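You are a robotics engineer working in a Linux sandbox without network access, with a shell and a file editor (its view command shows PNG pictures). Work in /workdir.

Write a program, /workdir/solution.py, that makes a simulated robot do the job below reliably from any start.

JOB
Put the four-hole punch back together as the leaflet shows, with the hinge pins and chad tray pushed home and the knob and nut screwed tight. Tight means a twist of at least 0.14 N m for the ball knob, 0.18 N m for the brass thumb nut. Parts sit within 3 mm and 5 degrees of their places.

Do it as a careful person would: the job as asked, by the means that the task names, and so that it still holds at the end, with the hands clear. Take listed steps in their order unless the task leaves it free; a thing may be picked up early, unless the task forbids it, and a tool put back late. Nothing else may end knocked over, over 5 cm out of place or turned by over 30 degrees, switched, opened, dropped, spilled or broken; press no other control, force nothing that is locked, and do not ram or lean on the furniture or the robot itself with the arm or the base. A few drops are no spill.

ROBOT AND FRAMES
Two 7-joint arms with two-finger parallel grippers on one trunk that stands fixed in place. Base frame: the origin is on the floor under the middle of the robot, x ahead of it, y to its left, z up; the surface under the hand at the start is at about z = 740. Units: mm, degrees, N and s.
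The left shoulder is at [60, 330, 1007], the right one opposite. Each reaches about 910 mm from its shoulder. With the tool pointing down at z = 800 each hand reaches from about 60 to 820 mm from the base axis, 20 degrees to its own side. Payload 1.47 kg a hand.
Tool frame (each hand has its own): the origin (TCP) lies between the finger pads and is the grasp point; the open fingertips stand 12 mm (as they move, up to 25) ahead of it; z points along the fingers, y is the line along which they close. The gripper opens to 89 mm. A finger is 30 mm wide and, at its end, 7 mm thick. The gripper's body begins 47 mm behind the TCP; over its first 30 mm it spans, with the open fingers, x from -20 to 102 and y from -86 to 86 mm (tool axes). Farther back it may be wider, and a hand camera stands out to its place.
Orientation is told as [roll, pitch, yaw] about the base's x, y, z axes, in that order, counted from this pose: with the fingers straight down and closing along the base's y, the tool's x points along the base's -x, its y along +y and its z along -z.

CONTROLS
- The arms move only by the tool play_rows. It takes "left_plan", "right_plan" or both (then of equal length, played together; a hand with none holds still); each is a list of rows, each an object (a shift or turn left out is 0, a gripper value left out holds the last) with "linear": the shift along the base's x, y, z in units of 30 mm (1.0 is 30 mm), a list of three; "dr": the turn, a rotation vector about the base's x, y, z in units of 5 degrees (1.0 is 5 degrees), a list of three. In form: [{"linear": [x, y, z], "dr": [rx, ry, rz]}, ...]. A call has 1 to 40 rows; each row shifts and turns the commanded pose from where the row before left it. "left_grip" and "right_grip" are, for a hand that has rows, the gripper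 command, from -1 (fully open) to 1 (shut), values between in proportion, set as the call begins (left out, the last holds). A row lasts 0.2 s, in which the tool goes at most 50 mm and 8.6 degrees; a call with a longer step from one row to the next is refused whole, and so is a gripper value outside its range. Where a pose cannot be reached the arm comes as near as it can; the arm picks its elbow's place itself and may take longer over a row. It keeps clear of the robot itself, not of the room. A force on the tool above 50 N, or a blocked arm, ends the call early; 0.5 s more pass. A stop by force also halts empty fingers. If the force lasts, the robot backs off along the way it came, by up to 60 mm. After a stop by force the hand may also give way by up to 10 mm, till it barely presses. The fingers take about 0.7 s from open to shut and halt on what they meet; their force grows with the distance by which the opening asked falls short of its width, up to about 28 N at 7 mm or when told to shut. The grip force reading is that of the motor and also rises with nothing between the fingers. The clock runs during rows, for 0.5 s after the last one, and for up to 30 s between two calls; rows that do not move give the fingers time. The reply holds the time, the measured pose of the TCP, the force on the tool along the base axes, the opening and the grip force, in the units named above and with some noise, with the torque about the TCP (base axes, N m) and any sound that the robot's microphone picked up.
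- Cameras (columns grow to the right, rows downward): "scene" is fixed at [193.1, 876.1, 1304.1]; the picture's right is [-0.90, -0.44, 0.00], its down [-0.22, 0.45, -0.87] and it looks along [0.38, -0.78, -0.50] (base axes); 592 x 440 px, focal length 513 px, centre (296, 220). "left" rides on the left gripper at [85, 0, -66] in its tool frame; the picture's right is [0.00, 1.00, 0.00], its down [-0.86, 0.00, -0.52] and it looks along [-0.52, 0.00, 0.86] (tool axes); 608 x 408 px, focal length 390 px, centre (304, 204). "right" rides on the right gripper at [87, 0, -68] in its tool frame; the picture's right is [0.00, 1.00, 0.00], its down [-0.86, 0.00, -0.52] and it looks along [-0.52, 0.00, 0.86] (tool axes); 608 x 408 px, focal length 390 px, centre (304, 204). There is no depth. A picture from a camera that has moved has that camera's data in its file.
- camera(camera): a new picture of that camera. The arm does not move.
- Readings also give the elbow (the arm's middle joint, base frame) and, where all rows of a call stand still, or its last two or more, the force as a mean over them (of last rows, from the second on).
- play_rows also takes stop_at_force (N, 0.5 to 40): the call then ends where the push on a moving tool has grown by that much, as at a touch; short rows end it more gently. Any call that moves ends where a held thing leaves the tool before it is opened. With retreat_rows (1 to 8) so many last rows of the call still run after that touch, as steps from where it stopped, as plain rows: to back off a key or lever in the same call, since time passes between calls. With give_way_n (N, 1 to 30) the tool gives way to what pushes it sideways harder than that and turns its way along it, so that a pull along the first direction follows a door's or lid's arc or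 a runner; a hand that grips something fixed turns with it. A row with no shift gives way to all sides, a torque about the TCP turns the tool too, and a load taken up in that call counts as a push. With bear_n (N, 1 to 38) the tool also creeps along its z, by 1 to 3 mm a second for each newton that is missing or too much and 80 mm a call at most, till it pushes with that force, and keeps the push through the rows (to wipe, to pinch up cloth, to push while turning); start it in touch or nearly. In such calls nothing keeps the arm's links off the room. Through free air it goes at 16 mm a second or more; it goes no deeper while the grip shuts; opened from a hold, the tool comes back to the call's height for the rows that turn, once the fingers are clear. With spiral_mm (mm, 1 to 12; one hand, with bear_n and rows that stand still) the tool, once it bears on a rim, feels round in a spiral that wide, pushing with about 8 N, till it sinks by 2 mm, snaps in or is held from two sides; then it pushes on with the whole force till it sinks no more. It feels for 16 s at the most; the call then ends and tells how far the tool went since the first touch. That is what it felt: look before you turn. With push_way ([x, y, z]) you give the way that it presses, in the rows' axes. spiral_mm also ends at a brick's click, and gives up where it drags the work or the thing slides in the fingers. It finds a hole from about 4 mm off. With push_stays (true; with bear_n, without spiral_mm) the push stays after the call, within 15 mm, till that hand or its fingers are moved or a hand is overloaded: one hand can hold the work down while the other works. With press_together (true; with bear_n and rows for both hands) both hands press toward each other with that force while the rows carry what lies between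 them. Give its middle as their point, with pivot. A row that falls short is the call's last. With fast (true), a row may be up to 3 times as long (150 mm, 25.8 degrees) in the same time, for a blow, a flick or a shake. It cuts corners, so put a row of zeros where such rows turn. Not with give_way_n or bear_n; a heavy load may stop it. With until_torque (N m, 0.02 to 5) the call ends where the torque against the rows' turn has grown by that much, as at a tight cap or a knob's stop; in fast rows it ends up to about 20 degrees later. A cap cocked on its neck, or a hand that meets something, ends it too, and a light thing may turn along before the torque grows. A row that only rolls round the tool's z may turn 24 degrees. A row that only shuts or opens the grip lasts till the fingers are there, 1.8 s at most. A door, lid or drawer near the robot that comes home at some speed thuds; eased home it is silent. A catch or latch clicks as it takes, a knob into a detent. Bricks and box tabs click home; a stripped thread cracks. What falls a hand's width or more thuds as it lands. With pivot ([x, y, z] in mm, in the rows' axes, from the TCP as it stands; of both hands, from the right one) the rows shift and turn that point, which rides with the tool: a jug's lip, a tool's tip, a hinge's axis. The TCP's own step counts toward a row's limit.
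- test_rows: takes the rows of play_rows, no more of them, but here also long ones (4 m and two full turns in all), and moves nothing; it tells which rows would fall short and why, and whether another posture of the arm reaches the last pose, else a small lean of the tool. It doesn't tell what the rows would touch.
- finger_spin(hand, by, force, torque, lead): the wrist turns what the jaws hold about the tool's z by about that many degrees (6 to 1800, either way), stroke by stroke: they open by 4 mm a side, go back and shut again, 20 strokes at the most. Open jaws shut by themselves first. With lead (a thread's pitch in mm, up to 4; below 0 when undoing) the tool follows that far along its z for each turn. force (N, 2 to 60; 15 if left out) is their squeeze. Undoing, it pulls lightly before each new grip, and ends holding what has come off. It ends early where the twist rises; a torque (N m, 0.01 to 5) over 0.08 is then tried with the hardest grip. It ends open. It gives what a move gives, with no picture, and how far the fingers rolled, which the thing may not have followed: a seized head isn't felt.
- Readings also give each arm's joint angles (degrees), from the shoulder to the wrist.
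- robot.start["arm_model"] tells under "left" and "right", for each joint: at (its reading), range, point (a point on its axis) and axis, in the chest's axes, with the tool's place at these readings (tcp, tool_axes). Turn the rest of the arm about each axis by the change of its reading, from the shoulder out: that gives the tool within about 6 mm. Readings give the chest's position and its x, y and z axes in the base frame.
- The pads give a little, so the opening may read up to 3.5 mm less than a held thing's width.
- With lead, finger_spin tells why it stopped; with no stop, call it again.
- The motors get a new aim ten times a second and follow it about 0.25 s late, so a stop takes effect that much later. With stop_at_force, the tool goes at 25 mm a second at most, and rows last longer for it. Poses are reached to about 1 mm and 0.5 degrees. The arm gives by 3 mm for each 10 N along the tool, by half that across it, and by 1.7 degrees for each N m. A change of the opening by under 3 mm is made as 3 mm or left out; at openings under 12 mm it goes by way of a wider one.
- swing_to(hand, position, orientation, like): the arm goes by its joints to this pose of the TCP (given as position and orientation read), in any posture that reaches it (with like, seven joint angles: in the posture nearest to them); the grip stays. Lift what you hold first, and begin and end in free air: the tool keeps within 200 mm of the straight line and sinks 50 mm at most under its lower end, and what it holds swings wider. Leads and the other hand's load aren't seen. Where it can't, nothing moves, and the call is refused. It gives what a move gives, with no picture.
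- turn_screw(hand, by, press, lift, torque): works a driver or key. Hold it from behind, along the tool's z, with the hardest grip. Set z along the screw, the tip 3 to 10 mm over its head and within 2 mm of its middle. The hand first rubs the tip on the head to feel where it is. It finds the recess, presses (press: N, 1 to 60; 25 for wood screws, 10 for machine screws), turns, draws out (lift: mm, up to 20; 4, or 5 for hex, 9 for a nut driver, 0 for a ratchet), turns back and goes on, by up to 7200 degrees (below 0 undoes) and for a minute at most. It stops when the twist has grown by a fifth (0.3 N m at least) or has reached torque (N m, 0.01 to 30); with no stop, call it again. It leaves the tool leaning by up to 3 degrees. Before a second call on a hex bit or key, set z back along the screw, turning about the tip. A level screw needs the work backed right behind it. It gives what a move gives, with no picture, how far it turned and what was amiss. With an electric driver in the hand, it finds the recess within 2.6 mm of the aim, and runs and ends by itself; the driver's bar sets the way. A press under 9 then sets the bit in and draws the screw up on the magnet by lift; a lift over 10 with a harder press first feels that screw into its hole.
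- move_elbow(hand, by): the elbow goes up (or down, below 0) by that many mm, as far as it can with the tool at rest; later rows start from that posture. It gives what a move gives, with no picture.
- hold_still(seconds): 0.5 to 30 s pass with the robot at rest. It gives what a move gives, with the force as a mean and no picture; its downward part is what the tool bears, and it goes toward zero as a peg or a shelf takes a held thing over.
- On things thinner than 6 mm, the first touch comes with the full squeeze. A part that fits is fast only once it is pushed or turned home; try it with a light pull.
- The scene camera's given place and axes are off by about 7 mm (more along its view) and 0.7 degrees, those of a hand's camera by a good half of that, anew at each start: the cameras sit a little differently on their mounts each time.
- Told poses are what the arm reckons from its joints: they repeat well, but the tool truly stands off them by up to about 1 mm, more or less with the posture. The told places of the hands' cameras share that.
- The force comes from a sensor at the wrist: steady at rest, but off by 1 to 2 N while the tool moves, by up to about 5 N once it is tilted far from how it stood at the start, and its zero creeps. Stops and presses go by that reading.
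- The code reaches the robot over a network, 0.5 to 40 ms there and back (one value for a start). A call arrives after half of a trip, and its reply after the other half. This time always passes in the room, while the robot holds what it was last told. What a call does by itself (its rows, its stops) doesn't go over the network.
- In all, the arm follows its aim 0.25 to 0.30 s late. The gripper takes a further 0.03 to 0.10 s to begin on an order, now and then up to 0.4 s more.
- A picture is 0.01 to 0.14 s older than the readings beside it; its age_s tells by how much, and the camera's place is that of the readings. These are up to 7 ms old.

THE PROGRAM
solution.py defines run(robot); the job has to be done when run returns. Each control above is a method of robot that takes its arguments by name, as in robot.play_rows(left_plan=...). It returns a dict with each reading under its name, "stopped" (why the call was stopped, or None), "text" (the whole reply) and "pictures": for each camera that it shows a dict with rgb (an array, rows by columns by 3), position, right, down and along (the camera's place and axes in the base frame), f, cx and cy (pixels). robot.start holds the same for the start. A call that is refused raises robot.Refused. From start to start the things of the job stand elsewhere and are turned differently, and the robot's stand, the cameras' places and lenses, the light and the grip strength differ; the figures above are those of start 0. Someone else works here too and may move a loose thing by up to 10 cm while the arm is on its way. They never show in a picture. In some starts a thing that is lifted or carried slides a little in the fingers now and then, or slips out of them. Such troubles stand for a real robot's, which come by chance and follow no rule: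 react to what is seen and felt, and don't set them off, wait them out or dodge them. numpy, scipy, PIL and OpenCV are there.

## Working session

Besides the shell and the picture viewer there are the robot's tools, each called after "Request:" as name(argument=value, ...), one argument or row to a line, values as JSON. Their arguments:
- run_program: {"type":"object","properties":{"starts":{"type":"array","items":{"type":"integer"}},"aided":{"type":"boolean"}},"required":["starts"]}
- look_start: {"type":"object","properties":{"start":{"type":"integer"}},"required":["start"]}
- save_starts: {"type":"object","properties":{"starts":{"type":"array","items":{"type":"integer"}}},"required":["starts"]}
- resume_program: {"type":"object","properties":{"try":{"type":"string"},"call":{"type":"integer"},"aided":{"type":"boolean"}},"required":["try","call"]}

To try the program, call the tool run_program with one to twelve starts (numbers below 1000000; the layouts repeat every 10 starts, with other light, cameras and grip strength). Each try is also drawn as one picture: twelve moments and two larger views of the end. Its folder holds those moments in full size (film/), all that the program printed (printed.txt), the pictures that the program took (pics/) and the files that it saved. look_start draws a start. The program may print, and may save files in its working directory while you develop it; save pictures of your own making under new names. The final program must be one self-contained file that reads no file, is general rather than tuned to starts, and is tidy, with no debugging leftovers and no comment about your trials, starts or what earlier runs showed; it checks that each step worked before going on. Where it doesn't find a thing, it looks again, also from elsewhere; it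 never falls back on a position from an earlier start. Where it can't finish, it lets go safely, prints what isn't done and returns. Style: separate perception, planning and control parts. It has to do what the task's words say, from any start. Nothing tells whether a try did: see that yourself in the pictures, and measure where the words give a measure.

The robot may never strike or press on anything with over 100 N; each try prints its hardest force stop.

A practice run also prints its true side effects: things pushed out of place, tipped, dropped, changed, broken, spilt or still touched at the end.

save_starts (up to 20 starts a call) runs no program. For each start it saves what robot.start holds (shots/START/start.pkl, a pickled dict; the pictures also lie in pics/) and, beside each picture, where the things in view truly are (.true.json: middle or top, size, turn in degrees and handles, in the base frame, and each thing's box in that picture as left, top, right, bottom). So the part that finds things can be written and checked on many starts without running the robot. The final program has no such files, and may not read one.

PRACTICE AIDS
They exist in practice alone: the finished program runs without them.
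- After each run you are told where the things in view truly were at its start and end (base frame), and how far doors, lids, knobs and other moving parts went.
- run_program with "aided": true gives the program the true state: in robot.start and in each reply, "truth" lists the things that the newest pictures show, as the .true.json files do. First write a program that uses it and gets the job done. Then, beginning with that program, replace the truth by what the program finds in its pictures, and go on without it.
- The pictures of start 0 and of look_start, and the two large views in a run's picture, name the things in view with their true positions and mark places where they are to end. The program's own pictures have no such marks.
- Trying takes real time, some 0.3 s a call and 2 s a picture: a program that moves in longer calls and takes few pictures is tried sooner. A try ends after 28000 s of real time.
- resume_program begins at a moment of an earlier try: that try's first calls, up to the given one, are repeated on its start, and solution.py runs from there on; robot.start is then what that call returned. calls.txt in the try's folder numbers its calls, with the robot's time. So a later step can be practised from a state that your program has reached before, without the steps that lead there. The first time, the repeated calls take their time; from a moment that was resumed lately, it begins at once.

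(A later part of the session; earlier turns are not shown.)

```bash
cd /workdir/dev; cat src/00*; cat src/10*
```

```text
"""Reassembles the four-hole punch with two arms and their hand cameras.

The file has five parts:
  geometry    poses and convex solids
  models      the shapes of the parts, of the things around them and of the gripper
  perception  fits those shapes to the edges and colours in the pictures
  planning    chooses hands, grasps and viewpoints that are in reach and clear
  control     moves the arms, and carries out and checks the steps of the leaflet

Lengths are in mm and angles in degrees. A pose is a 4 x 4 matrix.
"""
import contextlib
import itertools
from collections import namedtuple
from functools import cached_property, lru_cache

import cv2
import numpy as np
from scipy.spatial import ConvexHull
from scipy.spatial.transform import Rotation

# ======================================================================================
# Geometry
# ======================================================================================

UP = np.array([0.0, 0.0, 1.0])


def frame(x=0.0, y=0.0, z=0.0, roll=0.0, pitch=0.0, yaw=0.0):
    """The pose with this origin, turned about the fixed x, y and z axes in that order."""
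    angles = np.radians([roll, pitch, yaw])
    (ca, cb, cc), (sa, sb, sc) = np.cos(angles), np.sin(angles)
    return np.array([[cc * cb, cc * sb * sa - sc * ca, cc * sb * ca + sc * sa, x],
                     [sc * cb, sc * sb * sa + cc * ca, sc * sb * ca - cc * sa, y],
                     [-sb, cb * sa, cb * ca, z],
                     [0.0, 0.0, 0.0, 1.0]])


def inverse(pose):
    result = np.eye(4)
    result[:3, :3] = pose[:3, :3].T
    result[:3, 3] = -pose[:3, :3].T @ pose[:3, 3]
    return result


def carry(pose, points):
    """Points given in the pose's own frame, told in its parent frame."""
    return np.asarray(points, float) @ pose[:3, :3].T + pose[:3, 3]


def shifted(pose, shift):
    result = pose.copy()
    result[:3, 3] += shift
    return result


def unit(vectors):
    return vectors / (np.linalg.norm(vectors, axis=-1, keepdims=True) + 1e-12)


def first(entry):
    return entry[0]


def wrap(angle):
    return (angle + 180.0) % 360.0 - 180.0


def bearing(vector):
    return float(np.degrees(np.arctan2(vector[1], vector[0])))


def angle_between(a, b):
    return float(np.degrees(np.arccos(np.clip(unit(a) @ unit(b), -1, 1))))


def turn_between(start, end):
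    """The rotation vector, in the parent frame, that turns one pose into the other."""
    return Rotation.from_matrix(end[:3, :3] @ start[:3, :3].T).as_rotvec(degrees=True)


def distance(a, b):
    return float(np.linalg.norm(a[:3, 3] - b[:3, 3]))


class Solid:
    """A convex body: its corners, its face planes and the edges between them."""

    def __init__(self, corners, colour=None):
        self.corners = np.asarray(corners, float)
        self.colour = colour
        hull = ConvexHull(self.corners)
        self.planes = np.unique(hull.equations.round(5), axis=0)
        self.centre = (self.corners.min(0) + self.corners.max(0)) / 2
        self.radius = np.linalg.norm(self.corners - self.centre, axis=1).max()
        self.edges = []
        for i, neighbours in enumerate(hull.neighbors):
            for k, j in enumerate(neighbours):
                one, other = hull.equations[i, :3], hull.equations[j, :3]
                if j > i and one @ other < 0.9999:
                    a, b = self.corners[np.delete(hull.simplices[i], k)]
                    self.edges.append((a, b, one, other))

    def gap(self, points):
        """How far each point lies outside, at least; below zero for points inside."""
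        return (points @ self.planes[:, :3].T + self.planes[:, 3]).max(axis=1)

    def hides(self, points, eye, grow):
        """Which of the points the body, grown by so much, hides from the eye."""
        at_point = points @ self.planes[:, :3].T + self.planes[:, 3] - grow
        slope = self.planes[:, :3] @ eye + self.planes[:, 3] - grow - at_point
        crossing = -at_point / np.where(np.abs(slope) < 1e-9, 1e-9, slope)
        enter = np.where(slope < 0, crossing, 0.0).max(axis=1)
        leave = np.where(slope < 0, 1.0, crossing).min(axis=1)
        return np.maximum(enter, 0.0) < np.minimum(leave, 1.0)


def box(xs, ys, zs, colour=None):
    return Solid(list(itertools.product(xs, ys, zs)), colour)


def circle(radius, z=0.0, sides=24):
    angles = (np.arange(sides) + 0.5) * 2 * np.pi / sides
    return np.stack([radius * np.cos(angles), radius * np.sin(angles), np.full(sides, z)], 1)


def lathe(profile, colour=None, at=np.eye(4), sides=24):
    """A convex body of revolution about the z axis of `at`, from (radius, height) pairs."""
    return Solid(carry(at, np.vstack([circle(r, z, sides) for r, z in profile])), colour)


def outline(corners, normal):
    """The edges of a closed figure drawn on a face."""
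    corners, normal = np.asarray(corners, float), np.asarray(normal, float)
    return [(a, b, normal, normal) for a, b in zip(corners, np.roll(corners, 1, axis=0))]


def rim(radius, at):
    """The edges of a hole's rim in a face whose normal is the z axis of `at`."""
    return outline(carry(at, circle(radius * 1.02, sides=16)), at[:3, 2])


class Shape:
    """Convex solids and face markings, with sample points along all their edges."""

    def __init__(self, solids, marks=(), step=2.0):
        self.solids = solids
        self.coloured = [solid for solid in solids if solid.colour]
        self.colour = self.coloured[0].colour if self.coloured else None
        self.corners = np.vstack([solid.corners for solid in solids])
        self.centre = (self.corners.min(0) + self.corners.max(0)) / 2
        self.radius = np.linalg.norm(self.corners - self.centre, axis=1).max()
        rows = []
        for a, b, one, other in [e for solid in solids for e in solid.edges] + list(marks):
            length = np.linalg.norm(b - a)
            count = max(1, int(length / step + 0.37))
            for share in (np.arange(count) + 0.5) / count:
                rows.append(np.r_[a + share * (b - a), (b - a) / length, one, other])
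        self.points, self.tangents, self.first, self.second = np.split(np.array(rows), 4, 1)
        one, other, both = (self.contains(self.points + 0.1 * (a * self.first + b * self.second))
                            for a, b in ((1, -1), (-1, 1), (1, 1)))
        self.seams = (one ^ other) & ~both
        bend = (self.first * self.second).sum(1)
        self.rounded = (bend > 0.8) & (bend < 0.9999)

    def contains(self, points):
        return np.any([solid.gap(points) < -0.01 for solid in self.solids], axis=0)

    def facing(self, eye):
        """Which edge points face the eye. Seams between flush solids don't show."""
        sight = eye - self.points
        one, other = (sight * self.first).sum(1) > 0, (sight * self.second).sum(1) > 0
        return np.where(self.rounded, one ^ other, one | other) & ~self.seams

    def hides(self, points, eye, grow):
        hidden = np.zeros(len(points), bool)
        for solid in self.solids:
            hidden |= solid.hides(points, eye, grow)
        return hidden

    def gap(self, points, limit):
        """The least distance of the points from the shape, or the limit if that is less."""
        for solid in self.solids:
            near = np.abs(points - solid.centre).max(axis=1) < solid.radius + limit
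            if near.any():
                limit = min(limit, solid.gap(points[near]).min())
        return limit


# ======================================================================================
# Models
# ======================================================================================
# Each part's frame is upright when the part is in place, with x toward the back of the
# bed. The bed's frame lies on the table, under the middle of the row of dies.

BED_TOP = 26.0
DIES = (-120.0, -40.0, 40.0, 120.0)
DOWEL_X, COUNTERBORE = 28.0, 5.0
HEAD_HEIGHT, SPRING_LENGTH, PIN_SHANK = 26.0, 22.0, 38.3
HINGE_X, HINGE_Z = 42.0, 93.9
POST_INSIDE, POST_OUTSIDE = 140.6, 150.8
LEDGE_TOP = 79.3
STUD_X, STUD_Y, STUD_TOP = -25.0, 160.5, 54.0
BED_FRONT, SLOT_FLOOR = -50.0, 6.0
RACK_HOLES, RACK_TOP = (-66.1, -22.0, 22.0, 66.1), 25.0
FENCE_HEIGHT = 180.0
TAB_END = -23.3
KNOB_X, LEVER_THICK, LEVER_BORE = -108.0, 5.0, 14.0


def bed_shape():
    solids = [box((BED_FRONT, 61), (-177.1, 177.1), (3.7, BED_TOP), "purple"),
              box((42.5, 47.6), (-133.2, 133.2), (BED_TOP, 33.5), "purple"),
              box((-43.8, -6.2), (173.3, 177.1), (BED_TOP, 30.3), "purple"),
              lathe([(3, BED_TOP), (3, STUD_TOP - 1), (2, STUD_TOP)],
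                    at=frame(STUD_X, STUD_Y), sides=12)]
    marks = outline([(BED_FRONT, -135, 3.7), (BED_FRONT, 135, 3.7),
                     (BED_FRONT, 135, 19.8), (BED_FRONT, -135, 19.8)], (-1, 0, 0))
    for side in (1, -1):
        inside, outside = side * POST_INSIDE, side * POST_OUTSIDE
        solids += [box((26.3, 59.4), (inside, outside), (BED_TOP, 104.5), "purple"),
                   box((44, 59.8), (side * 133.2, inside), (BED_TOP, LEDGE_TOP), "purple"),
                   box((52.4, 59.8), (side * 133.2, inside), (LEDGE_TOP, 87.3), "purple")]
        marks += rim(3.1, frame(HINGE_X, inside, HINGE_Z, roll=90 * side))
        marks += rim(3.1, frame(HINGE_X, outside, HINGE_Z, roll=-90 * side))
    for y in DIES:
        solids.append(lathe([(3.9, BED_TOP), (3.9, 41.5), (2.4, 43)],
                            at=frame(DOWEL_X, y), sides=12))
        marks += rim(6, frame(0, y, BED_TOP)) + rim(2.9, frame(0, y, BED_TOP))
    return Shape(solids, marks, step=4)


def head_shape():
    return Shape([box((-8.8, 41.7), (-11.8, 11.8), (3, HEAD_HEIGHT), "grey"),
                  box((12.1, 41.7), (-11.8, 11.8), (0, 3))],
                 rim(6.25, frame(z=HEAD_HEIGHT)) + rim(4.1, frame(DOWEL_X, 0, HEAD_HEIGHT))
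                 + rim(3.3, frame(z=3, roll=180)) + rim(4.1, frame(DOWEL_X, roll=180)))


def spring_shape():
    return Shape([lathe([(5.6, 0), (5.6, SPRING_LENGTH)], "yellow")], step=1.2)


def pin_shape():
    return Shape([lathe([(2.2, 0), (2.8, 1.2), (2.8, PIN_SHANK)], "grey", sides=16),
                  lathe([(6.9, PIN_SHANK), (6.9, 47), (6, 47.9)], "grey")], step=1.5)


def lever_shape():
    solids = [box((-49.8, 9.5), (-139.6, 139.6), (0, 4.4), "grey"),
              box((-125.1, -49.8), (-24.2, 24.2), (0, 4.4), "grey"),
              box((-37.4, -26.8), (-100, 100), (4.4, 19.6), "grey"),
              lathe([(2.8, 4.4), (2.8, 21)], at=frame(KNOB_X), sides=12)]
    marks = []
    for side in (1, -1):
        solids.append(box((-9.4, 9.4), (side * 126.7, side * 139.6), (4.4, 22.6), "grey"))
        marks += rim(3, frame(0, side * 126.7, LEVER_BORE, roll=90 * side))
        marks += rim(3, frame(0, side * 139.6, LEVER_BORE, roll=-90 * side))
    return Shape(solids, marks, step=4)


def hinge_pin_shape():
    axis = frame(pitch=90)
    return Shape([lathe([(8.55, -20), (8.55, 0)], "red", axis, sides=8),
                  lathe([(2.9, 0), (2.9, 22), (1.6, 24)], None, axis, sides=12)], step=1.5)


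def knob_shape():
    angles = np.radians(np.arange(-80, 81, 16))
    ball = zip(18.2 * np.cos(angles), 26.3 + 14.5 * np.sin(angles))
    return Shape([lathe(ball, "dark"), lathe([(9.7, 0), (9.7, 16)], "dark")])


def stop_shape():
    return Shape([box((-17.8, 17.8), (-11.8, 11.8), (0, 13.8), "yellow")],
                 rim(3.1, frame(z=13.8)) + rim(3.1, frame(roll=180)))


def nut_shape():
    return Shape([lathe([(12.3, 3), (12.3, 14.9)], "yellow"), lathe([(7, 0), (7, 3)], "yellow")],
                 rim(3.15, frame(z=14.9)) + rim(3.15, frame(roll=180)))


def tray_shape():
    return Shape([box((0, 63), (-133.7, 133.7), (0, 13.2), "dark"),
                  box((-2.5, 0), (-139.5, 139.5), (0, 17.2), "dark"),
                  box((TAB_END, -2.5), (-5.8, 5.8), (1, 21), "dark")], step=4)


def rack_shape():
    marks = [edge for y in RACK_HOLES for edge in rim(3.2, frame(0, y, RACK_TOP))]
    return Shape([box((-19.9, 19.9), (-87.7, 87.7), (0, RACK_TOP), "yellow")], marks, step=4)


def stand_shape():
    leaflet = carry(frame(4.5, 0, 85.3, pitch=29.5), box((0, 5), (-210, 210), (0, 300)).corners)
    return Shape([box((0, 202), (-225, 225), (65, 79.5), "any"), Solid(leaflet, "any")]
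                 + [box((0, 202), (side * 205, side * 225), (0, 65), "any") for side in (1, -1)],
                 step=6)


class Rest:
    """A way for a shape to rest on the table, and the height at which its colour shows."""

    def __init__(self, shape, level, roll=0.0, pitch=0.0):
        turned = frame(roll=roll, pitch=pitch)
        patches = [carry(turned, solid.corners) for solid in shape.solids if solid.colour]
        middle = (np.vstack(patches).min(0) + np.vstack(patches).max(0))[:2] / 2
        self.pose = shifted(turned, [*-middle, -carry(turned, shape.corners)[:, 2].min()])
        self.patches = [Solid((patch - [*middle, 0]) * [1, 1, 0.001]) for patch in patches]
        self.level = level
        extents = [np.ptp(np.vstack(patches) @ way) for way in circle(1)]
        self.round, self.size = np.ptp(extents) < 0.5, max(extents)

    def yaws(self, step):
        return np.arange(0, 1 if self.round else 180 if len(self.patches) == 1 else 360, step)


class Kind:
    """A sort of thing.

    rests   each as (level, roll, pitch); the usual one comes first
    grips   each as (a frame whose y is the closing line, width, depth between the pads)
    twins   the moves that leave it the same
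    """

    def __init__(self, name, shape, rests, grips=(), twins=(np.eye(4),)):
        self.name, self.shape, self.grips = name, shape, grips
        self.rests = [Rest(shape, *rest) for rest in rests]
        self.twins = twins
        self.round = len(twins) >= len(ROUND)
        self.large = bool(shape.radius > 60)


ROUND = [frame(yaw=yaw) for yaw in range(0, 360, 15)]
BED = Kind("bed", bed_shape(), [(22,)])
STAND = Kind("leaflet stand", stand_shape(), [(70,)])
RACK = Kind("rack", rack_shape(), [(18,)])
TRAY = Kind("chad tray", tray_shape(), [(9,)],
            [(frame(-16, 0, 13), 11.6, 7), (frame(30.2, 0, 8, yaw=90), 65.5, 5)])
LEVER = Kind("lever plate", lever_shape(), [(3,)], [(frame(-32.1, 0, 14, yaw=90), 12, 7)])
HEAD = Kind("punch head", head_shape(),
            [(26,), (26, 180), (23.6, 90), (23.6, -90), (50.5, 0, 90), (50.5, 0, -90)],
            [(frame(10, 0, 16), 23.6, 9), (frame(16.4, 0, 13, yaw=90), 50.5, 8),
             (frame(16.4, 0, 13, roll=90), 25.9, 8)])
SPRING = Kind("return spring", spring_shape(), [(11,), (5.6, 0, 90)],
              [(frame(z=18), 11.4, 7)],
              ROUND + [frame(z=SPRING_LENGTH, pitch=180) @ twin for twin in ROUND])
PIN = Kind("punch pin", pin_shape(), [(47.5,), (8, 0, 83.7)],
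           [(frame(z=43), 13.8, 7), (frame(z=22), 5.6, 3), (frame(z=24, roll=90), 47.9, 3)], ROUND)
HINGE_PIN = Kind("hinge pin", hinge_pin_shape(), [(8,)], [(frame(-13), 15.8, 5.5)])
KNOB = Kind("ball knob", knob_shape(), [(26,), (14.5, 180), (18, 0, 109)],
            [(frame(z=26.3), 36.3, 10)], ROUND)
STOP = Kind("paper stop", stop_shape(), [(8,), (13, 90), (19, 0, 90)],
            [(frame(z=9, yaw=90), 35.6, 5), (frame(z=10), 23.6, 5)], ROUND[::12])
NUT = Kind("thumb nut", nut_shape(), [(10,), (7, 180)], [(frame(z=9.5), 24.6, 6)], ROUND)
LARGE_KINDS = (BED, STAND, TRAY, LEVER, RACK)
SMALL_KINDS = (KNOB, HEAD, STOP, NUT, HINGE_PIN, SPRING, PIN)


class Seat:
    """A part's place, on the bed or on the part in another seat, and how deep it goes in."""

    def __init__(self, name, kind, place, depth, way=(0, 0, -1), base=None):
        self.name, self.kind, self.place, self.depth = name, kind, place, depth
        self.way, self.base = np.array(way, float), base


def leaflet():
    """The seats, in the order in which the leaflet fills them."""
    spring_foot = HEAD_HEIGHT - COUNTERBORE
    heads = [Seat(f"{HEAD.name} {number}", HEAD, frame(0, y, BED_TOP), 17)
             for number, y in enumerate(DIES, 1)]
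    seats = heads + [Seat(f"{kind.name} {number}", kind, frame(z=z), depth, base=head.name)
                     for kind, z, depth in (
                         (SPRING, spring_foot, COUNTERBORE),
                         (PIN, spring_foot + SPRING_LENGTH - PIN_SHANK, PIN_SHANK))
                     for number, head in enumerate(heads, 1)]
    seats.append(Seat(LEVER.name, LEVER, frame(HINGE_X, 0, HINGE_Z - LEVER_BORE), 25))
    seats += [Seat(f"{name} hinge pin", HINGE_PIN,
                   frame(HINGE_X, side * POST_OUTSIDE, HINGE_Z, yaw=-90 * side), 24, (0, -side, 0))
              for name, side in (("right", -1), ("left", 1))]
    return seats + [Seat(KNOB.name, KNOB, frame(KNOB_X, 0, LEVER_THICK), 17, base=LEVER.name),
                    Seat(STOP.name, STOP, frame(STUD_X, STUD_Y, BED_TOP), STUD_TOP - BED_TOP),
                    Seat(NUT.name, NUT, frame(STUD_X, STUD_Y, BED_TOP + 14), 14),
                    Seat(TRAY.name, TRAY, frame(BED_FRONT, 0, SLOT_FLOOR), 63, (1, 0, 0))]


# The things on which a dropped part may come to lie, and how high.
DECKS = {BED: BED_TOP, LEVER: 4.4, TRAY: 2.0, RACK: RACK_TOP}

# For parts that carry others: the pivot about which they have play, and how much they have.
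PLAY = {HEAD: (frame(DOWEL_X), (0.2, 0.2, 0.05, 0, 0, 3)),
        LEVER: (frame(z=LEVER_BORE), (0.4, 1, 0.2, 0, 2, 0.1))}


def fingertip(opening):
    """How far the fingertips stand ahead of the TCP; they swing on 55 mm links."""
    return np.sqrt(55.0 ** 2 - (opening / 2 - 8.9) ** 2) - 30.04


@lru_cache(maxsize=None)
def jaws(opening):
    """The solids of both fingers and their links, in the tool's frame."""
    tip, solids = fingertip(opening), []
    swing = np.arcsin((opening / 2 - 8.9) / 55) + np.radians(20.3)
    knee_y, knee_z = 35 + 59 * np.sin(swing), 59 * np.cos(swing) - 90.7
    for side in (1, -1):
        def slab(half_width, corners):
            return Solid([(x, side * (opening / 2 + y), tip + z)
                          for x in (-half_width, half_width) for y, z in corners])
        knee = (knee_y - opening / 2, knee_z - tip)
        solids += [slab(16, [(0, 0), (6.5, 0), (6.5, -40), (0, -40)]),
                   slab(9, [(6, -6), (11, -6), (13, -10), (13, -40), (6, -40)]),
                   slab(15, [(0, -40), (14, -40), (17, -46), (12, -60), (0, -60)]),
                   slab(10, [(14, -40), (31, -57), knee, (10, -75)])]
    return solids


def fingertips_shape(opening):
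    """The plates, pads and ribs of both fingers, as the hand's camera sees them."""
    tip, solids = np.sqrt(57.7 ** 2 - (opening / 2 - 8.3) ** 2) - 34.3, []
    for side in (1, -1):
        for half_width, ys, short in ((15.6, (0, 2), 0), (15.7, (2, 7), 0.9), (7.6, (7, 14), 9.8)):
            solids.append(box((-half_width, half_width), side * (opening / 2 + np.array(ys)),
                              (tip - 37.7, tip - short), "dark"))
    return Shape(solids)


HAND = Shape([Solid([(x * w, y * d, z) for w, d, z in ((26, 53, -44), (37, 55, -150))
                     for x in (-1, 1) for y in (-1, 1)]),
              Solid([(x, y, z) for x, z in ((77, -77), (101, -63), (114, -85), (37, -128))
                     for y in (-15, 15)]),
              box((-57, -28), (-20, 20), (-118, -81)),
              lathe([(45, -150), (50, -300)], sides=8)], step=8)


@lru_cache(maxsize=None)
def fingers(opening):
    return Shape(jaws(opening), step=4)
```

```bash
cd /workdir/dev; cat src/20*
```

```text
# ======================================================================================
# Perception: pictures and the fitting of shapes
# ======================================================================================

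USUAL_TABLE = 740.0


class Camera:
    """A hand camera: where it is told to sit on the tool, and the correction to that."""

    def __init__(self, picture, tool):
        self.mount = inverse(tool) @ self.told_pose(picture)
        self.correction = np.eye(4)
        self.table_tones = None

    @staticmethod
    def told_pose(picture):
        pose = frame(*picture["position"])
        axes = np.array([picture["right"], picture["down"], picture["along"]], float).T
        pose[:3, :3] = Rotation.from_matrix(axes).as_matrix()
        return pose


def sample(image, pixels):
    """The image's values at pixel positions (an array of two or three dimensions)."""
    grid = np.ascontiguousarray(pixels, np.float32).reshape(len(pixels), -1, 2)
    values = cv2.remap(image, grid, None, cv2.INTER_LINEAR, borderMode=cv2.BORDER_REPLICATE)
    return values.reshape(pixels.shape[:-1] + image.shape[2:])


def disc(radius):
    size = 2 * int(round(radius)) + 1
    return cv2.getStructuringElement(cv2.MORPH_ELLIPSE, (size, size))


class View:
    """One picture of a hand camera."""

    def __init__(self, picture, camera, opening):
        self.rgb = np.asarray(picture["rgb"])
        self.camera, self.opening = camera, opening
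        self.told = camera.told_pose(picture)
        self.tool = self.told @ inverse(camera.mount)
        self.focal = picture["f"]
        self.middle = np.array([picture["cx"], picture["cy"]]) - 0.5

    @property
    def pose(self):
        return self.told @ self.camera.correction

    @property
    def eye(self):
        return self.pose[:3, 3]

    def project(self, points):
        local = carry(inverse(self.pose), points)
        return local[..., :2] / np.maximum(local[..., 2:], 5.0) * self.focal + self.middle

    def on_level(self, pixels, z):
        """Where the rays through the pixels meet the level z."""
        flat = (np.asarray(pixels, float) - self.middle) / self.focal
        rays = np.concatenate([flat, np.ones_like(flat[..., :1])], -1) @ self.pose[:3, :3].T
        return self.eye + rays * (z - self.eye[2]) / np.minimum(rays[..., 2:], -1e-3)

    def scale(self, point):
        """Pixels per mm at that point."""
        return self.focal / max(carry(inverse(self.pose), point)[2], 30.0)

    def cover(self, solids, pose):
        """A mask of the pixels that the solids cover."""
        mask = np.zeros(self.rgb.shape[:2], np.uint8)
        for solid in solids:
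            corners = carry(pose, solid.corners)
            if ((corners - self.eye) @ self.pose[:3, 2]).max() > 5:
                pixels = np.round(self.project(corners) * 8).astype(np.int32)
                cv2.fillConvexPoly(mask, cv2.convexHull(pixels), 1, shift=3)
        return mask

    def shows(self, pixels):
        """Which pixel positions lie in the picture and not on the fingers."""
        return sample(self.clear, pixels) > 0 if len(pixels) else np.zeros(0, bool)

    def learn_table(self):
        """Takes the table's colour, for this camera, from the strip in front of the robot."""
        pixels = self.project(grid(400, 8) * [0.25, 1, 0] + [400, 0, USUAL_TABLE])
        self.camera.table_tones = np.median(sample(self.tones, pixels[self.shows(pixels)]), 0)

    @cached_property
    def clear(self):
        mask = 1 - cv2.dilate(self.cover(jaws(round(self.opening)), self.tool), disc(3))
        mask[:3], mask[-3:], mask[:, :3], mask[:, -3:] = 0, 0, 0, 0
        return mask

    @cached_property
    def channels(self):
        """Brightness and two colour differences, scaled to a common exposure."""
        rgb = self.rgb.astype(np.float32)
        r, g, b = cv2.split(rgb * np.float32(130 / max(np.percentile(rgb[::4, ::4], 75), 50)))
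        return cv2.merge([(r + g + b) / 3, 0.7 * (r - b), 0.9 * (g - (r + b) / 2)])

    @cached_property
    def tones(self):
        """Lightness, warmth and magenta cast, as logarithms."""
        r, g, b = cv2.split(np.log(cv2.GaussianBlur(self.rgb.astype(np.float32), (0, 0), 1) + 6))
        return cv2.merge([(r + g + b) / 3, r - b, (r + b) / 2 - g])

    @cached_property
    def colours(self):
        """For each colour, a mask from 0 to 1. Colours are judged against the table's."""
        light, warm, magenta = cv2.split(self.tones - self.camera.table_tones)
        purple = (magenta > 0.2) & (warm < 0.15)
        red = (warm > 0.45) & (magenta > 0.12)
        yellow = (warm > 0.45) & ~red
        plain = ~(purple | red | yellow)
        dark = plain & ((light < -1.2) | (light < -0.55) & (warm > 0.05))
        grey = np.maximum(plain * np.clip((warm - 0.08) / 0.08, 0, 1), dark)
        glare = (self.rgb[..., :2].min(2) > 0.93 * self.rgb.max()) & (light > 0.3)
        masks = {"purple": purple, "red": red, "yellow": np.maximum(yellow, 0.5 * glare),
                 "dark": dark, "grey": grey, "any": np.maximum(grey, ~plain)}
        return {name: mask.astype(np.float32) for name, mask in masks.items()}

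    @cached_property
    def coils(self):
        """Yellowness with the gaps between a spring's coils closed."""
        r, g, b = cv2.split(cv2.GaussianBlur(self.rgb.astype(np.float32), (0, 0), 0.7))
        yellow = np.clip(((r + g) / 2 - b) / (r + g + b + 30) * 300, 0, 25) * 3
        return cv2.morphologyEx(yellow, cv2.MORPH_CLOSE, disc(7))[..., None]

    @cached_property
    def directions(self):
        return edge_directions(self.channels)

    @cached_property
    def coil_directions(self):
        return edge_directions(cv2.GaussianBlur(self.coils, (0, 0), 2))


def edge_directions(image):
    """Edge directions as doubled-angle vectors, near unit length on any clear edge."""
    smooth = cv2.GaussianBlur(image, (0, 0), 0.8)
    gx = np.atleast_3d(cv2.Sobel(smooth, cv2.CV_32F, 1, 0, scale=1 / 8))
    gy = np.atleast_3d(cv2.Sobel(smooth, cv2.CV_32F, 0, 1, scale=1 / 8))
    xx, yy, xy = (cv2.GaussianBlur((a * b).sum(2), (0, 0), 0.7)
                  for a, b in ((gx, gx), (gy, gy), (gx, gy)))
    energy = xx + yy
    norm = 0.5 * energy + 0.5 * cv2.dilate(energy, disc(2)) + 3 * np.median(energy) + 3
    return cv2.merge([(xx - yy) / norm, 2 * xy / norm])


def visible_edges(shape, pose, view, others=(), masked=True):
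    """The shape's edge points that the view shows, their pixels and their pixel normals."""
    eye = carry(inverse(pose), view.eye)
    chosen = np.flatnonzero(shape.facing(eye))
    points = carry(pose, shape.points[chosen])
    pixels = view.project(points)
    inside = ((pixels > 3) & (pixels < np.array(view.rgb.shape[1::-1]) - 4)).all(1)
    keep = inside & view.shows(pixels) if masked else inside
    chosen, points, pixels = chosen[keep], points[keep], pixels[keep]
    keep = ~shape.hides(shape.points[chosen], eye, -0.15)
    for other in others:
        back = inverse(other.pose)
        keep[keep] = ~other.shape.hides(carry(back, points[keep]), carry(back, view.eye), -0.1)
    along = view.project(points + shape.tangents[chosen] @ pose[:3, :3].T * 0.1) - pixels
    normals = unit(along)[:, ::-1] * [1, -1]
    return shape.points[chosen[keep]], pixels[keep], normals[keep]


def doubled(normals):
    return np.stack([normals[:, 0] ** 2 - normals[:, 1] ** 2, 2 * normals.prod(1)], 1)


def nearest_edges(image, pixels, normals, reach):
    """Looks along each normal for an image edge; gives its offset and a weight for it."""
    offsets = np.arange(-reach - 1.5, reach + 1.51, 0.5)
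    lines = pixels[:, None] + offsets[:, None] * normals[:, None]
    sideways = normals[:, None, ::-1] * [1, -1]
    profile = sum(sample(image, lines + k * sideways) for k in (-2, -1, 0, 1, 2)) / 5
    slope = np.linalg.norm(profile[:, 3:] - profile[:, :-3], axis=2) / 1.5
    before, here, after = slope[:, :-2], slope[:, 1:-1], slope[:, 2:]
    places = offsets[1:-4] + 0.75
    peaks = (here >= before) & (here > after)
    best = np.argmax(peaks * np.sqrt(here) * np.exp(-0.7 * (places / reach) ** 2), axis=1)
    rows = np.arange(len(pixels))
    a, b, c = before[rows, best], here[rows, best], after[rows, best]
    fine = np.clip(0.25 * (c - a) / np.maximum(2 * b - a - c, 1e-6), -0.25, 0.25)
    return places[best] + fine, peaks[rows, best] * b ** 2 / (b ** 2 + 25)


class Matches:
    """Edge points of a shape, paired with the edges found next to them in one view.

    Over a long reach, and for a spring, only the outline of the shape's colour is used.
    """

    def __init__(self, shape, pose, view, reach, others=(), masked=True):
        points, pixels, normals = visible_edges(shape, pose, view, others, masked)
        image = view.channels
        if len(pixels) and (reach > 5 or shape is SPRING.shape):
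            cover = view.cover(shape.coloured, pose)
            outer = sample(cover, pixels + 2 * normals) != sample(cover, pixels - 2 * normals)
            points, pixels, normals = points[outer], pixels[outer], normals[outer]
            image = view.coils if reach <= 5 else 60 * view.colours[shape.colour][..., None]
        self.view, self.points, self.normals = view, points, normals
        self.targets, self.weights = pixels, np.zeros(0)
        if len(pixels):
            offsets, self.weights = nearest_edges(image, pixels, normals, reach)
            self.targets = pixels + offsets[:, None] * normals

    def errors(self, pose):
        pixels = self.view.project(carry(pose, self.points))
        return ((pixels - self.targets) * self.normals).sum(1)


def solve(errors, weights, start, spread, tolerance):
    """Robust least squares over values that are expected within `spread` of zero."""
    values, spread = np.array(start, float), np.asarray(spread, float)
    free = np.flatnonzero(spread > 0)
    base = errors(values)
    nudges = np.eye(len(values))[free] * 1e-3
    slopes = np.stack([(errors(values + nudge) - base) / 1e-3 for nudge in nudges], 1)
    stiffness, step = 1 / spread[free] ** 2, np.zeros(len(free))
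    for _ in range(6):
        trust = weights / (1 + ((base + slopes @ step) / tolerance) ** 2) ** 2
        step = -np.linalg.solve(slopes.T @ (slopes * trust[:, None]) + np.diag(stiffness),
                                slopes.T @ (trust * base) + stiffness * values[free])
    values[free] += step
    return values


def fit(shape, pose, views, spread, others=(), axes=None, reaches=(4, 3, 2, 1.5)):
    """Moves the pose onto the edges in the views.

    `spread` tells how far it may be off in shift and turn, about `axes` (by default
    the base's axes, set in the shape's middle).
    """
    axes = frame(*carry(pose, shape.centre)) if axes is None else axes
    local, values = inverse(axes) @ pose, np.zeros(6)
    for reach in reaches:
        matches = [Matches(shape, pose, view, reach, others) for view in views]
        values = solve(
            lambda v: np.concatenate([m.errors(axes @ frame(*v) @ local) for m in matches]),
            np.concatenate([m.weights for m in matches]), values, spread, 0.7 * reach)
        pose = axes @ frame(*values) @ local
    return pose


def calibrate(views, shape, pose):
    """Corrects the cameras' mounts from views of one thing and of the fingers.

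    Gives the thing's pose.
    """
    cameras = list({view.camera: None for view in views})
    tips = [fingertips_shape(view.opening) for view in views]
    spread = [10, 10, 10, 0, 0, 5] + [3, 3, 6, 0.5, 0.5, 0.5] * len(cameras)
    first_view = len(spread)
    spread += [0.25] * 3 * len(views)

    def poses(values):
        for camera, correction in zip(cameras, values[6:first_view].reshape(-1, 6)):
            camera.correction = frame(*correction)
        thing = pose @ frame(*values[:6])
        return ([shifted(thing, play) for play in values[first_view:].reshape(-1, 3)]
                + [view.tool for view in views])

    values = np.zeros(len(spread))
    for reach in (40, 28, 18, 12, 8, 6, 4, 3, 2, 1.5):
        matches = [Matches(shape, at, view, reach) for view, at in zip(views, poses(values))]
        matches += [Matches(t, v.tool, v, reach + 1, masked=False) for t, v in zip(tips, views)]
        weights = [m.weights * (1 if i < len(views) else 0.1) for i, m in enumerate(matches)]
        values = solve(lambda v: np.concatenate([m.errors(at) for m, at in zip(matches, poses(v))]),
                       np.concatenate(weights), values, spread, 0.7 * reach)
    poses(values)
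    return pose @ frame(*values[:6])


def edge_scores(shape, pose, views, shifts, others=(), masked=True, most=120):
    """For each shift of the pose, how well the shape's edges agree with the views, to 1."""
    total, count = np.zeros(len(shifts)), 0
    for view in views:
        points, _, normals = visible_edges(shape, pose, view, others, masked)
        if len(points):
            stride = 1 + len(points) // most
            pixels = view.project(carry(pose, points[::stride]) + shifts[:, None])
            coiled = shape is SPRING.shape and view.scale(pose[:3, 3]) > 2.9
            directions = view.coil_directions if coiled else view.directions
            agreement = sample(directions, pixels) * doubled(normals[::stride])
            total += agreement.sum(2).mean(1) * len(points)
            count += len(points)
    return total / (count + 8)


def edge_score(shape, pose, views, others=(), masked=True):
    return float(edge_scores(shape, pose, views, np.zeros((1, 3)), others, masked, 400)[0])


def search(shape, poses, views, shifts, others):
    """Tries each pose with each shift; gives the best score and its pose."""
    scores = np.array([edge_scores(shape, pose, views, shifts, others) for pose in poses])
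    i, j = np.unravel_index(scores.argmax(), scores.shape)
    return scores[i, j], shifted(poses[i], shifts[j])


def grid(radius, step, axes=(0, 1)):
    """Shifts that fill a circle (or a ball) across the given axes."""
    line = np.arange(-int(radius / step), int(radius / step) + 1) * step
    shifts = np.zeros((len(line) ** len(axes), 3))
    shifts[:, axes] = np.stack(np.meshgrid(*[line] * len(axes)), -1).reshape(len(shifts), -1)
    return shifts[np.linalg.norm(shifts, axis=1) <= radius]
```

```bash
cd /workdir/dev; cat src/25*
```

```text
# ======================================================================================
# Perception: the things on the table
# ======================================================================================

class Thing:
    """A part or an obstacle. A loose one has a rest, a fitted one the name of its seat."""

    def __init__(self, kind, pose, rest=None):
        self.kind, self.shape, self.pose, self.rest = kind, kind.shape, pose, rest
        self.seat = None
        self.score = 0.0

    @property
    def centre(self):
        return carry(self.pose, self.shape.centre)

    @property
    def spot(self):
        """The level frame on the table under the middle of a loose thing's footprint."""
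        return self.pose @ inverse(self.rest.pose)

    def lookalikes(self):
        """The other poses, each with its rest, that give much the same footprint."""
        return [(self.spot @ frame(yaw=yaw) @ rest.pose, rest) for rest in self.kind.rests
                for yaw in ((0,) if rest.round else (0, 180))
                if abs(rest.size - self.rest.size) < 2 and (yaw or rest is not self.rest)
                and self.kind not in (SPRING, STOP)]

    def shown(self, view):
        """The share of it that lies in the view."""
        return view.shows(view.project(carry(self.pose, self.shape.points[::7]))).mean()


class Chart:
    """Views laid over one another on level planes, less what known things cover."""

    def __init__(self, views, table, centre, half_size):
        self.views, self.table = views, table
        self.corner, self.extent = centre[:2] - half_size, 2 * np.ones(2) * half_size
        self.unexplained = [view.clear.astype(np.float32) for view in views]

    def explain(self, thing):
        for view, mask in zip(self.views, self.unexplained):
            mask *= 1 - cv2.dilate(view.cover(thing.shape.solids, thing.pose), disc(3))

    def covers(self, thing):
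        """Whether the thing lies within the chart, and two views show it well."""
        inside = np.abs((thing.centre[:2] - self.corner) / self.extent - 0.5).max() < 0.42
        shares = [thing.shown(view) for view in self.views]
        return inside and sum(share > (0.5 if thing.kind.large else 0.9) for share in shares) > 1

    def layer(self, colour, level, cell):
        """For each cell, the share of the views that show the colour, and whether any sees it."""
        size = (self.extent / cell).astype(int)
        total = np.zeros((size[1], size[0], 2), np.float32)
        for view, mask in zip(self.views, self.unexplained):
            pixels = np.float32(view.middle + [[0, 0], [90, 0], [90, 90], [0, 90]])
            cells = (view.on_level(pixels, self.table + level)[:, :2] - self.corner) / cell
            total += cv2.warpPerspective(cv2.merge([view.colours[colour] * mask, mask]),
                                         cv2.getPerspectiveTransform(pixels, np.float32(cells)),
                                         tuple(size))
        return total[..., 0] / np.maximum(total[..., 1], 1), total[..., 1] > 0.9

    def candidates(self, kind, least):
        """(score, thing) wherever the footprint of one of the kind's rests fits."""
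        cell, step, strictness = (4.0, 5, 4) if kind.large else (1.5, 15, 1)
        facing = kind in (BED, STAND)  # their fronts are toward the robot
        for rest in kind.rests:
            shown = self.layer(kind.shape.colour, rest.level, cell)[0] ** strictness
            x, y, width, height = cv2.boundingRect(np.uint8(shown > least))
            if not width:
                continue
            yaws = np.arange(-90, 90, step) if facing else rest.yaws(step)
            scores = np.array([cv2.filter2D(shown[y:y + height, x:x + width], -1,
                                            stencil(rest, yaw, cell),
                                            borderType=cv2.BORDER_CONSTANT) for yaw in yaws])
            best = scores.max(0)
            for j, i in np.argwhere((best > least) & (best == cv2.dilate(best, disc(6)))):
                spot = frame(*self.corner + cell * np.array([x + i, y + j]), self.table,
                             yaw=yaws[scores[:, j, i].argmax()])
                yield best[j, i], Thing(kind, spot @ rest.pose, rest)
                if len(yaws) * step == 180 and not facing:
                    yield best[j, i], Thing(kind, spot @ frame(yaw=180) @ rest.pose, rest)

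    def agreement(self, thing):
        """The shares of its footprint, and of a band around the thing, that show its colour."""
        top = shifted(thing.spot, thing.rest.level * UP)
        shown, area = np.zeros(2), np.ones(2)
        for view, mask in zip(self.views, self.unexplained):
            if thing.shown(view):
                gap = cv2.distanceTransform(1 - view.cover(thing.shape.solids, thing.pose),
                                            cv2.DIST_L2, 3) / view.scale(thing.centre)
                for k, where in enumerate((view.cover(thing.rest.patches, top) > 0,
                                           (gap > 3) & (gap < 7))):
                    shown[k] += view.colours[thing.shape.colour][where] @ mask[where]
                    area[k] += mask[where].sum()
        return shown / area

    def suggests(self, thing):
        fill, spill = self.agreement(thing)
        return fill > 0.45 and fill - spill > 0.4

    def misses(self, thing):
        """Whether the views show the thing's spot, but not the thing."""
        top = carry(thing.spot, [thing.rest.level * UP])
        if not thing.kind.large and not any(sample(mask, view.project(top))[0] > 0.9 for
                                            view, mask in zip(self.views, self.unexplained)):
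            return False
        fill, spill = self.agreement(thing)
        return fill - spill < (0.72 if thing.kind.large else 0.3)


@lru_cache(maxsize=None)
def stencil(rest, yaw, cell):
    """A kernel that gives the mean inside a footprint less the mean around it."""
    half = int(max(np.linalg.norm(p.corners, axis=1).max() for p in rest.patches) / cell) + 5
    inside = np.zeros((8 * half + 4, 8 * half + 4), np.uint8)
    for patch in rest.patches:
        corners = (carry(frame(yaw=yaw), patch.corners)[:, :2] / cell + half) * 4 + 1.5
        cv2.fillConvexPoly(inside, cv2.convexHull(corners.round().astype(np.int32)), 1)
    gap = cv2.distanceTransform(1 - inside, cv2.DIST_L2, 3)
    around = (gap > 4) & (gap < 14)
    kernel = inside / inside.sum() - around / around.sum()
    return np.float32(kernel.reshape(2 * half + 1, 4, -1, 4).sum((1, 3)))


def keep_odd_edges(view, things):
    """Wipes the things' edges from the view, and marks those that are left as a colour."""
    known = np.zeros_like(view.clear)
    for thing in things:
        _, pixels, normals = visible_edges(thing.shape, thing.pose, view)
        along = normals[:, ::-1] * [1, -1] * 2 * view.scale(thing.centre)
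        strokes = np.stack([pixels - along, pixels + along], 1).round().astype(np.int32)
        cv2.polylines(known, list(strokes), False, 1, 3)
    view.directions = view.directions * (1 - known[..., None])
    edges = np.uint8(np.linalg.norm(view.directions, axis=2) > 0.7) & view.clear
    view.colours["odd"] = np.float32(cv2.dilate(edges & (1 - cv2.dilate(known, disc(3))), disc(3)))


def spot_bed(views, table):
    """The rough pose of the bed, or None."""
    found = list(Chart(views, table, np.array([550, 0]), np.array([350, 700])).candidates(BED, 0.3))
    return max(found, key=first)[1].pose if found else None


class Scene:
    """What is known of the table and of the things on it."""

    def __init__(self, bed):
        self.bed, self.table = bed, bed.pose[2, 3]
        self.things = [bed]
        self.table_outline, self.fences = None, []

    def loose(self, kind):
        return [thing for thing in self.things if thing.kind is kind and thing.rest]

    def missing(self):
        """The kinds of small parts of which fewer are known than the leaflet shows."""
        return [kind for kind in SMALL_KINDS
                if sum(thing.kind is kind and (thing.score > 0.2 or not thing.rest)
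                       for thing in self.things) < sum(seat.kind is kind for seat in leaflet())]

    def near(self, thing, margin=80):
        return [other for other in self.things if other is not thing
                and np.linalg.norm(other.centre - thing.centre)
                < other.shape.radius + thing.shape.radius + margin]

    def move_bed(self, pose):
        change = pose @ inverse(self.bed.pose)
        for thing in self.things:
            if thing.seat or thing is self.bed:
                thing.pose = change @ thing.pose

    def fitted(self, seat_name):
        """The part in that seat, or None."""
        return next((thing for thing in self.things if thing.seat == seat_name), None)

    def pose_of(self, seat):
        return (self.fitted(seat.base) if seat.base else self.bed).pose @ seat.place

    def settle(self, thing, views, radius=4):
        """Fits a thing that rests on the table to the views that show it best, and scores it."""
        views = [view for view in views if thing.shown(view) > (0.12 if thing.kind.large else 0.6)]
        views.sort(key=lambda view: -thing.shown(view) * view.scale(thing.centre))
        views, others = views[:8 if thing.kind.large else 4], self.near(thing)
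        if views:
            turns = (0,) if thing.rest.round or thing.kind.large else range(-12, 13, 4)
            poses = [thing.spot @ frame(yaw=turn) @ thing.rest.pose for turn in turns]
            start = search(thing.shape, poses, views, grid(radius, 0.8), others)[1]
            spread = (5, 5, 0, 0, 0, 0 if thing.rest.round else 8)
            thing.pose = fit(thing.shape, start, views, spread, others,
                             reaches=(16, 10, 6, 4) * thing.kind.large + (3, 2, 1.5))
        thing.score = edge_score(thing.shape, thing.pose, views, others)

    def merit(self, chart, thing):
        """Settles the thing, and tells how well the views bear it out; 0 if they don't."""
        self.settle(thing, chart.views)
        fill, spill = chart.agreement(thing)
        plausible = (thing.score > (0.15 if thing.kind is PIN else 0.3) and fill > 0.45
                     and (thing.kind.large or spill < 0.06 + thing.score ** 3))
        usual = thing.rest is thing.kind.rests[0]
        return plausible * (thing.score + 0.5 * fill - spill + 0.02 * usual)

    def admit(self, chart, rivals):
        """Takes in the best of several readings of one patch, if the views bear it out."""
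        merits = [self.merit(chart, thing) for thing in rivals]
        if max(merits, default=0) > 0:
            self.things.append(rivals[np.argmax(merits)])
            chart.explain(self.things[-1])

    def confirms(self, thing, view):
        """Fits a loose thing to a close view; tells if it is there, and lies as was thought."""
        chart = Chart([view], self.table, thing.centre, 0)
        for other in self.near(thing):
            chart.explain(other)
        self.settle(thing, [view], radius=8)
        if thing.score < (0.2 if thing.kind is PIN else 0.3) or chart.misses(thing):
            return False
        best = thought = thing.score + 0.03, thing.pose, thing.rest
        for thing.pose, thing.rest in thing.lookalikes():
            self.settle(thing, [view])
            best = max(best, (thing.score, thing.pose, thing.rest), key=first)
        thing.score, thing.pose, thing.rest = best
        return best is thought

    def fit_load(self, load, held, view):
        """The pose of a held part in the tool's frame. From then on the view leaves it out."""
        shape, load.pose = load.shape, view.tool @ held
        others = self.near(load) + [Thing(Kind("fingers", fingers(round(view.opening) + 2), []),
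                                          view.tool)]
        clear, view.clear = view.clear, np.ones_like(view.clear)
        pads = view.tool @ frame(z=fingertip(view.opening) - 7)
        pose = fit(shape, load.pose, [view], (0.1, 0.3, 0.6, 0.1, 0.2, 0.1), others, pads)
        swung = [pads @ frame(pitch=pitch) @ inverse(pads) @ pose for pitch in range(-24, 25, 3)]
        slid = search(shape, swung, [view], np.outer(np.arange(-12, 5, 0.6), UP), others)[1]
        slid = fit(shape, slid, [view], (0.3, 0.3, 1, 0.1, 2, 0.1), others, pads, (3, 2, 1.5))
        gain = edge_score(shape, slid, [view], others) - edge_score(shape, pose, [view], others)
        load.pose = slid if gain > (0.2 if load.kind is SPRING else 0.1) else pose
        load.score = edge_score(shape, load.pose, [view], others)
        view.clear = clear * (1 - cv2.dilate(view.cover(shape.solids, load.pose), disc(4)))
        return inverse(view.tool) @ load.pose

    def refit(self, seat, views):
        """Fits the bed, and the part that carries the seat, to close views of the seat."""
        self.move_bed(fit(BED.shape, self.bed.pose, views, (1, 1, 1, 0, 0, 0.2),
                          self.near(self.bed), frame(*self.pose_of(seat)[:3, 3])))
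        self.bed.score = edge_score(BED.shape, self.bed.pose, views, self.near(self.bed))
        if seat.base:
            base = self.fitted(seat.base)
            pivot, play = PLAY[base.kind]
            base.pose = fit(base.shape, base.pose, views, play, self.near(base), base.pose @ pivot)

    def shortfall(self, seat, views):
        """How far the views show the seat's part to stand out, and how clearly they show it."""
        part, way = self.fitted(seat.name), self.bed.pose[:3, :3] @ seat.way
        across = grid(1.2, 0.8, tuple(np.flatnonzero(seat.way == 0))) @ self.bed.pose[:3, :3].T
        shifts = np.vstack([across - out * way for out in np.arange(-1, seat.depth + 3, 0.5)])
        home = self.pose_of(seat)
        score, pose = search(part.shape, [home], views, shifts, self.near(part))
        return (home - pose)[:3, 3] @ way, score

    def shows_fitted(self, seat, view, proud):
        """Whether the view shows the part in its seat, standing out by about so much at most.

        A punch pin is grey on grey, so it is known by the top of its spring being hidden.
        """
        if seat.kind is not PIN:
            out, score = self.shortfall(seat, [view])
            return out < proud + 3.1 and score > 0.3
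        spring = self.fitted(seat.name.replace(PIN.name, SPRING.name))
        coils = cv2.erode(view.cover(spring.shape.solids, spring.pose), disc(2)) & view.clear
        cap = view.cover(PIN.shape.solids[1:], self.pose_of(seat))
        hidden, bare = (view.colours["yellow"][coils & part > 0] for part in (cap, 1 - cap))
        return min(hidden.size, bare.size) > 20 and bare.mean() - hidden.mean() > 0.4

    def update(self, views, centre, half_size):
        """Forgets what the views show to be gone, and takes in what is new round the centre."""
        chart = Chart(views, self.table, centre, half_size)
        doubted = [thing for thing in self.things if thing.rest and thing.kind not in (BED, STAND)
                   and chart.covers(thing)]
        self.things = [thing for thing in self.things if thing not in doubted]
        for thing in self.things:
            chart.explain(thing)
        for thing in sorted(doubted, key=lambda thing: -thing.shape.radius):
            self.settle(thing, views, radius=8)
            if not chart.misses(thing):
                self.admit(chart, [thing])
        for kind in LARGE_KINDS:
            found = [] if self.has(kind) else sorted(chart.candidates(kind, 0.35), key=first)
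            for rivals in (found[-4:], found[-12:-4]):
                if not self.has(kind):
                    self.admit(chart, [thing for _, thing in rivals])
        if self.table_outline is None:
            self.map_table(views, centre, half_size + 150)
        found = sorted((c for kind in SMALL_KINDS for c in chart.candidates(kind, 0.5)
                        if self.in_the_open(c[1].spot[None, :3, 3], 6)), key=first)
        while found:
            best, leader = found[-1]
            group = [c for c in found if distance(c[1].spot, leader.spot) < 22]
            found = [c for c in found if c not in group]
            self.admit(chart, [thing for score, thing in group
                               if score > best - 0.2 and chart.suggests(thing)])

    def look_for(self, kind, views, centre, half_size):
        """Looks for a dropped part by its edges alone, on the table and on top of other things."""
        chart = Chart(views, self.table, centre, half_size)
        for thing in self.things:
            if thing.kind not in DECKS:
                chart.explain(thing)
        for view in views:
            keep_odd_edges(view, self.things)
        found = []
        for point in self.odd_spots(chart):
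            others = self.near(Thing(kind, frame(*point)), 30)
            for rest in kind.rests:
                poses = [frame(*point, yaw=yaw) @ rest.pose
                         for yaw in range(0, 1 if rest.round else 360, 12)]
                thing = Thing(kind, search(kind.shape, poses, views, grid(18, 1.1), others)[1], rest)
                self.settle(thing, views)
                if all(other.shape.gap(carry(inverse(other.pose) @ thing.pose, kind.shape.points), 0)
                       > -3 for other in others):
                    found.append((thing.score, thing))
        score, thing = max(found, key=first, default=(0, None))
        if score > 0.33:
            self.things.append(thing)
        return found

    def odd_spots(self, chart, cell=2.0):
        """Points on the table and on the decks where the views agree on unexplained edges."""
        spots = []
        for deck in [None] + [thing for thing in self.things if thing.kind in DECKS]:
            top = deck.pose[2, 3] + DECKS[deck.kind] if deck else self.table
            shown = chart.layer("odd", top - self.table + 8, cell)[0]
            density = cv2.GaussianBlur(shown ** 3, (0, 0), 8 / cell)
            peaks = (density > 0.12) & (density == cv2.dilate(density, disc(6)))
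            for j, i in np.argwhere(peaks):
                point = np.array([[*chart.corner + cell * np.array([i, j]), top]])
                if (deck.shape.gap(carry(inverse(deck.pose), point), 6) < 6 if deck
                        else self.in_the_open(point, 6)):
                    spots.append((density[j, i], point[0]))
        return [point for _, point in sorted(spots, key=first)[-12:]]

    def has(self, kind):
        return any(thing.kind is kind for thing in self.things)

    def map_table(self, views, centre, half_size):
        """Finds the table's outline, and fences off the bulky things on it that aren't known."""
        chart, cell = Chart(views, self.table, centre, half_size), 4.0
        for thing in self.things:
            chart.explain(thing)
        shown, seen = chart.layer("any", 0, cell)
        bare = cv2.morphologyEx(np.uint8(seen & (shown < 0.8)), cv2.MORPH_OPEN, disc(4))
        hull = cv2.convexHull(cv2.findNonZero(bare))
        self.table_outline = np.float32(hull * cell + chart.corner)
        taken = cv2.fillConvexPoly(np.zeros_like(bare), hull, 1) & (shown > 0.8)
        bulky = cv2.morphologyEx(taken, cv2.MORPH_OPEN, disc(5))
        bulky = cv2.dilate(bulky, disc(3)) & taken
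        for contour in cv2.findContours(bulky, cv2.RETR_EXTERNAL, cv2.CHAIN_APPROX_SIMPLE)[0]:
            if cv2.contourArea(contour) > 50:
                corners = cv2.convexHull(contour)[:, 0] * cell + chart.corner
                fence = Solid([(x, y, z) for x, y in corners for z in (0, FENCE_HEIGHT)])
                kind = Kind("obstacle", Shape([fence], step=8), [])
                self.fences.append(Thing(kind, frame(z=self.table)))
        self.things += self.fences

    def in_the_open(self, points, margin):
        """Whether the points lie that far from the table's edge and from the fences."""
        return (all(cv2.pointPolygonTest(self.table_outline, (x, y), True) > margin
                    for x, y in points[:, :2])
                and all(fence.shape.gap(points * [1, 1, 0], margin) >= margin
                        for fence in self.fences))
```

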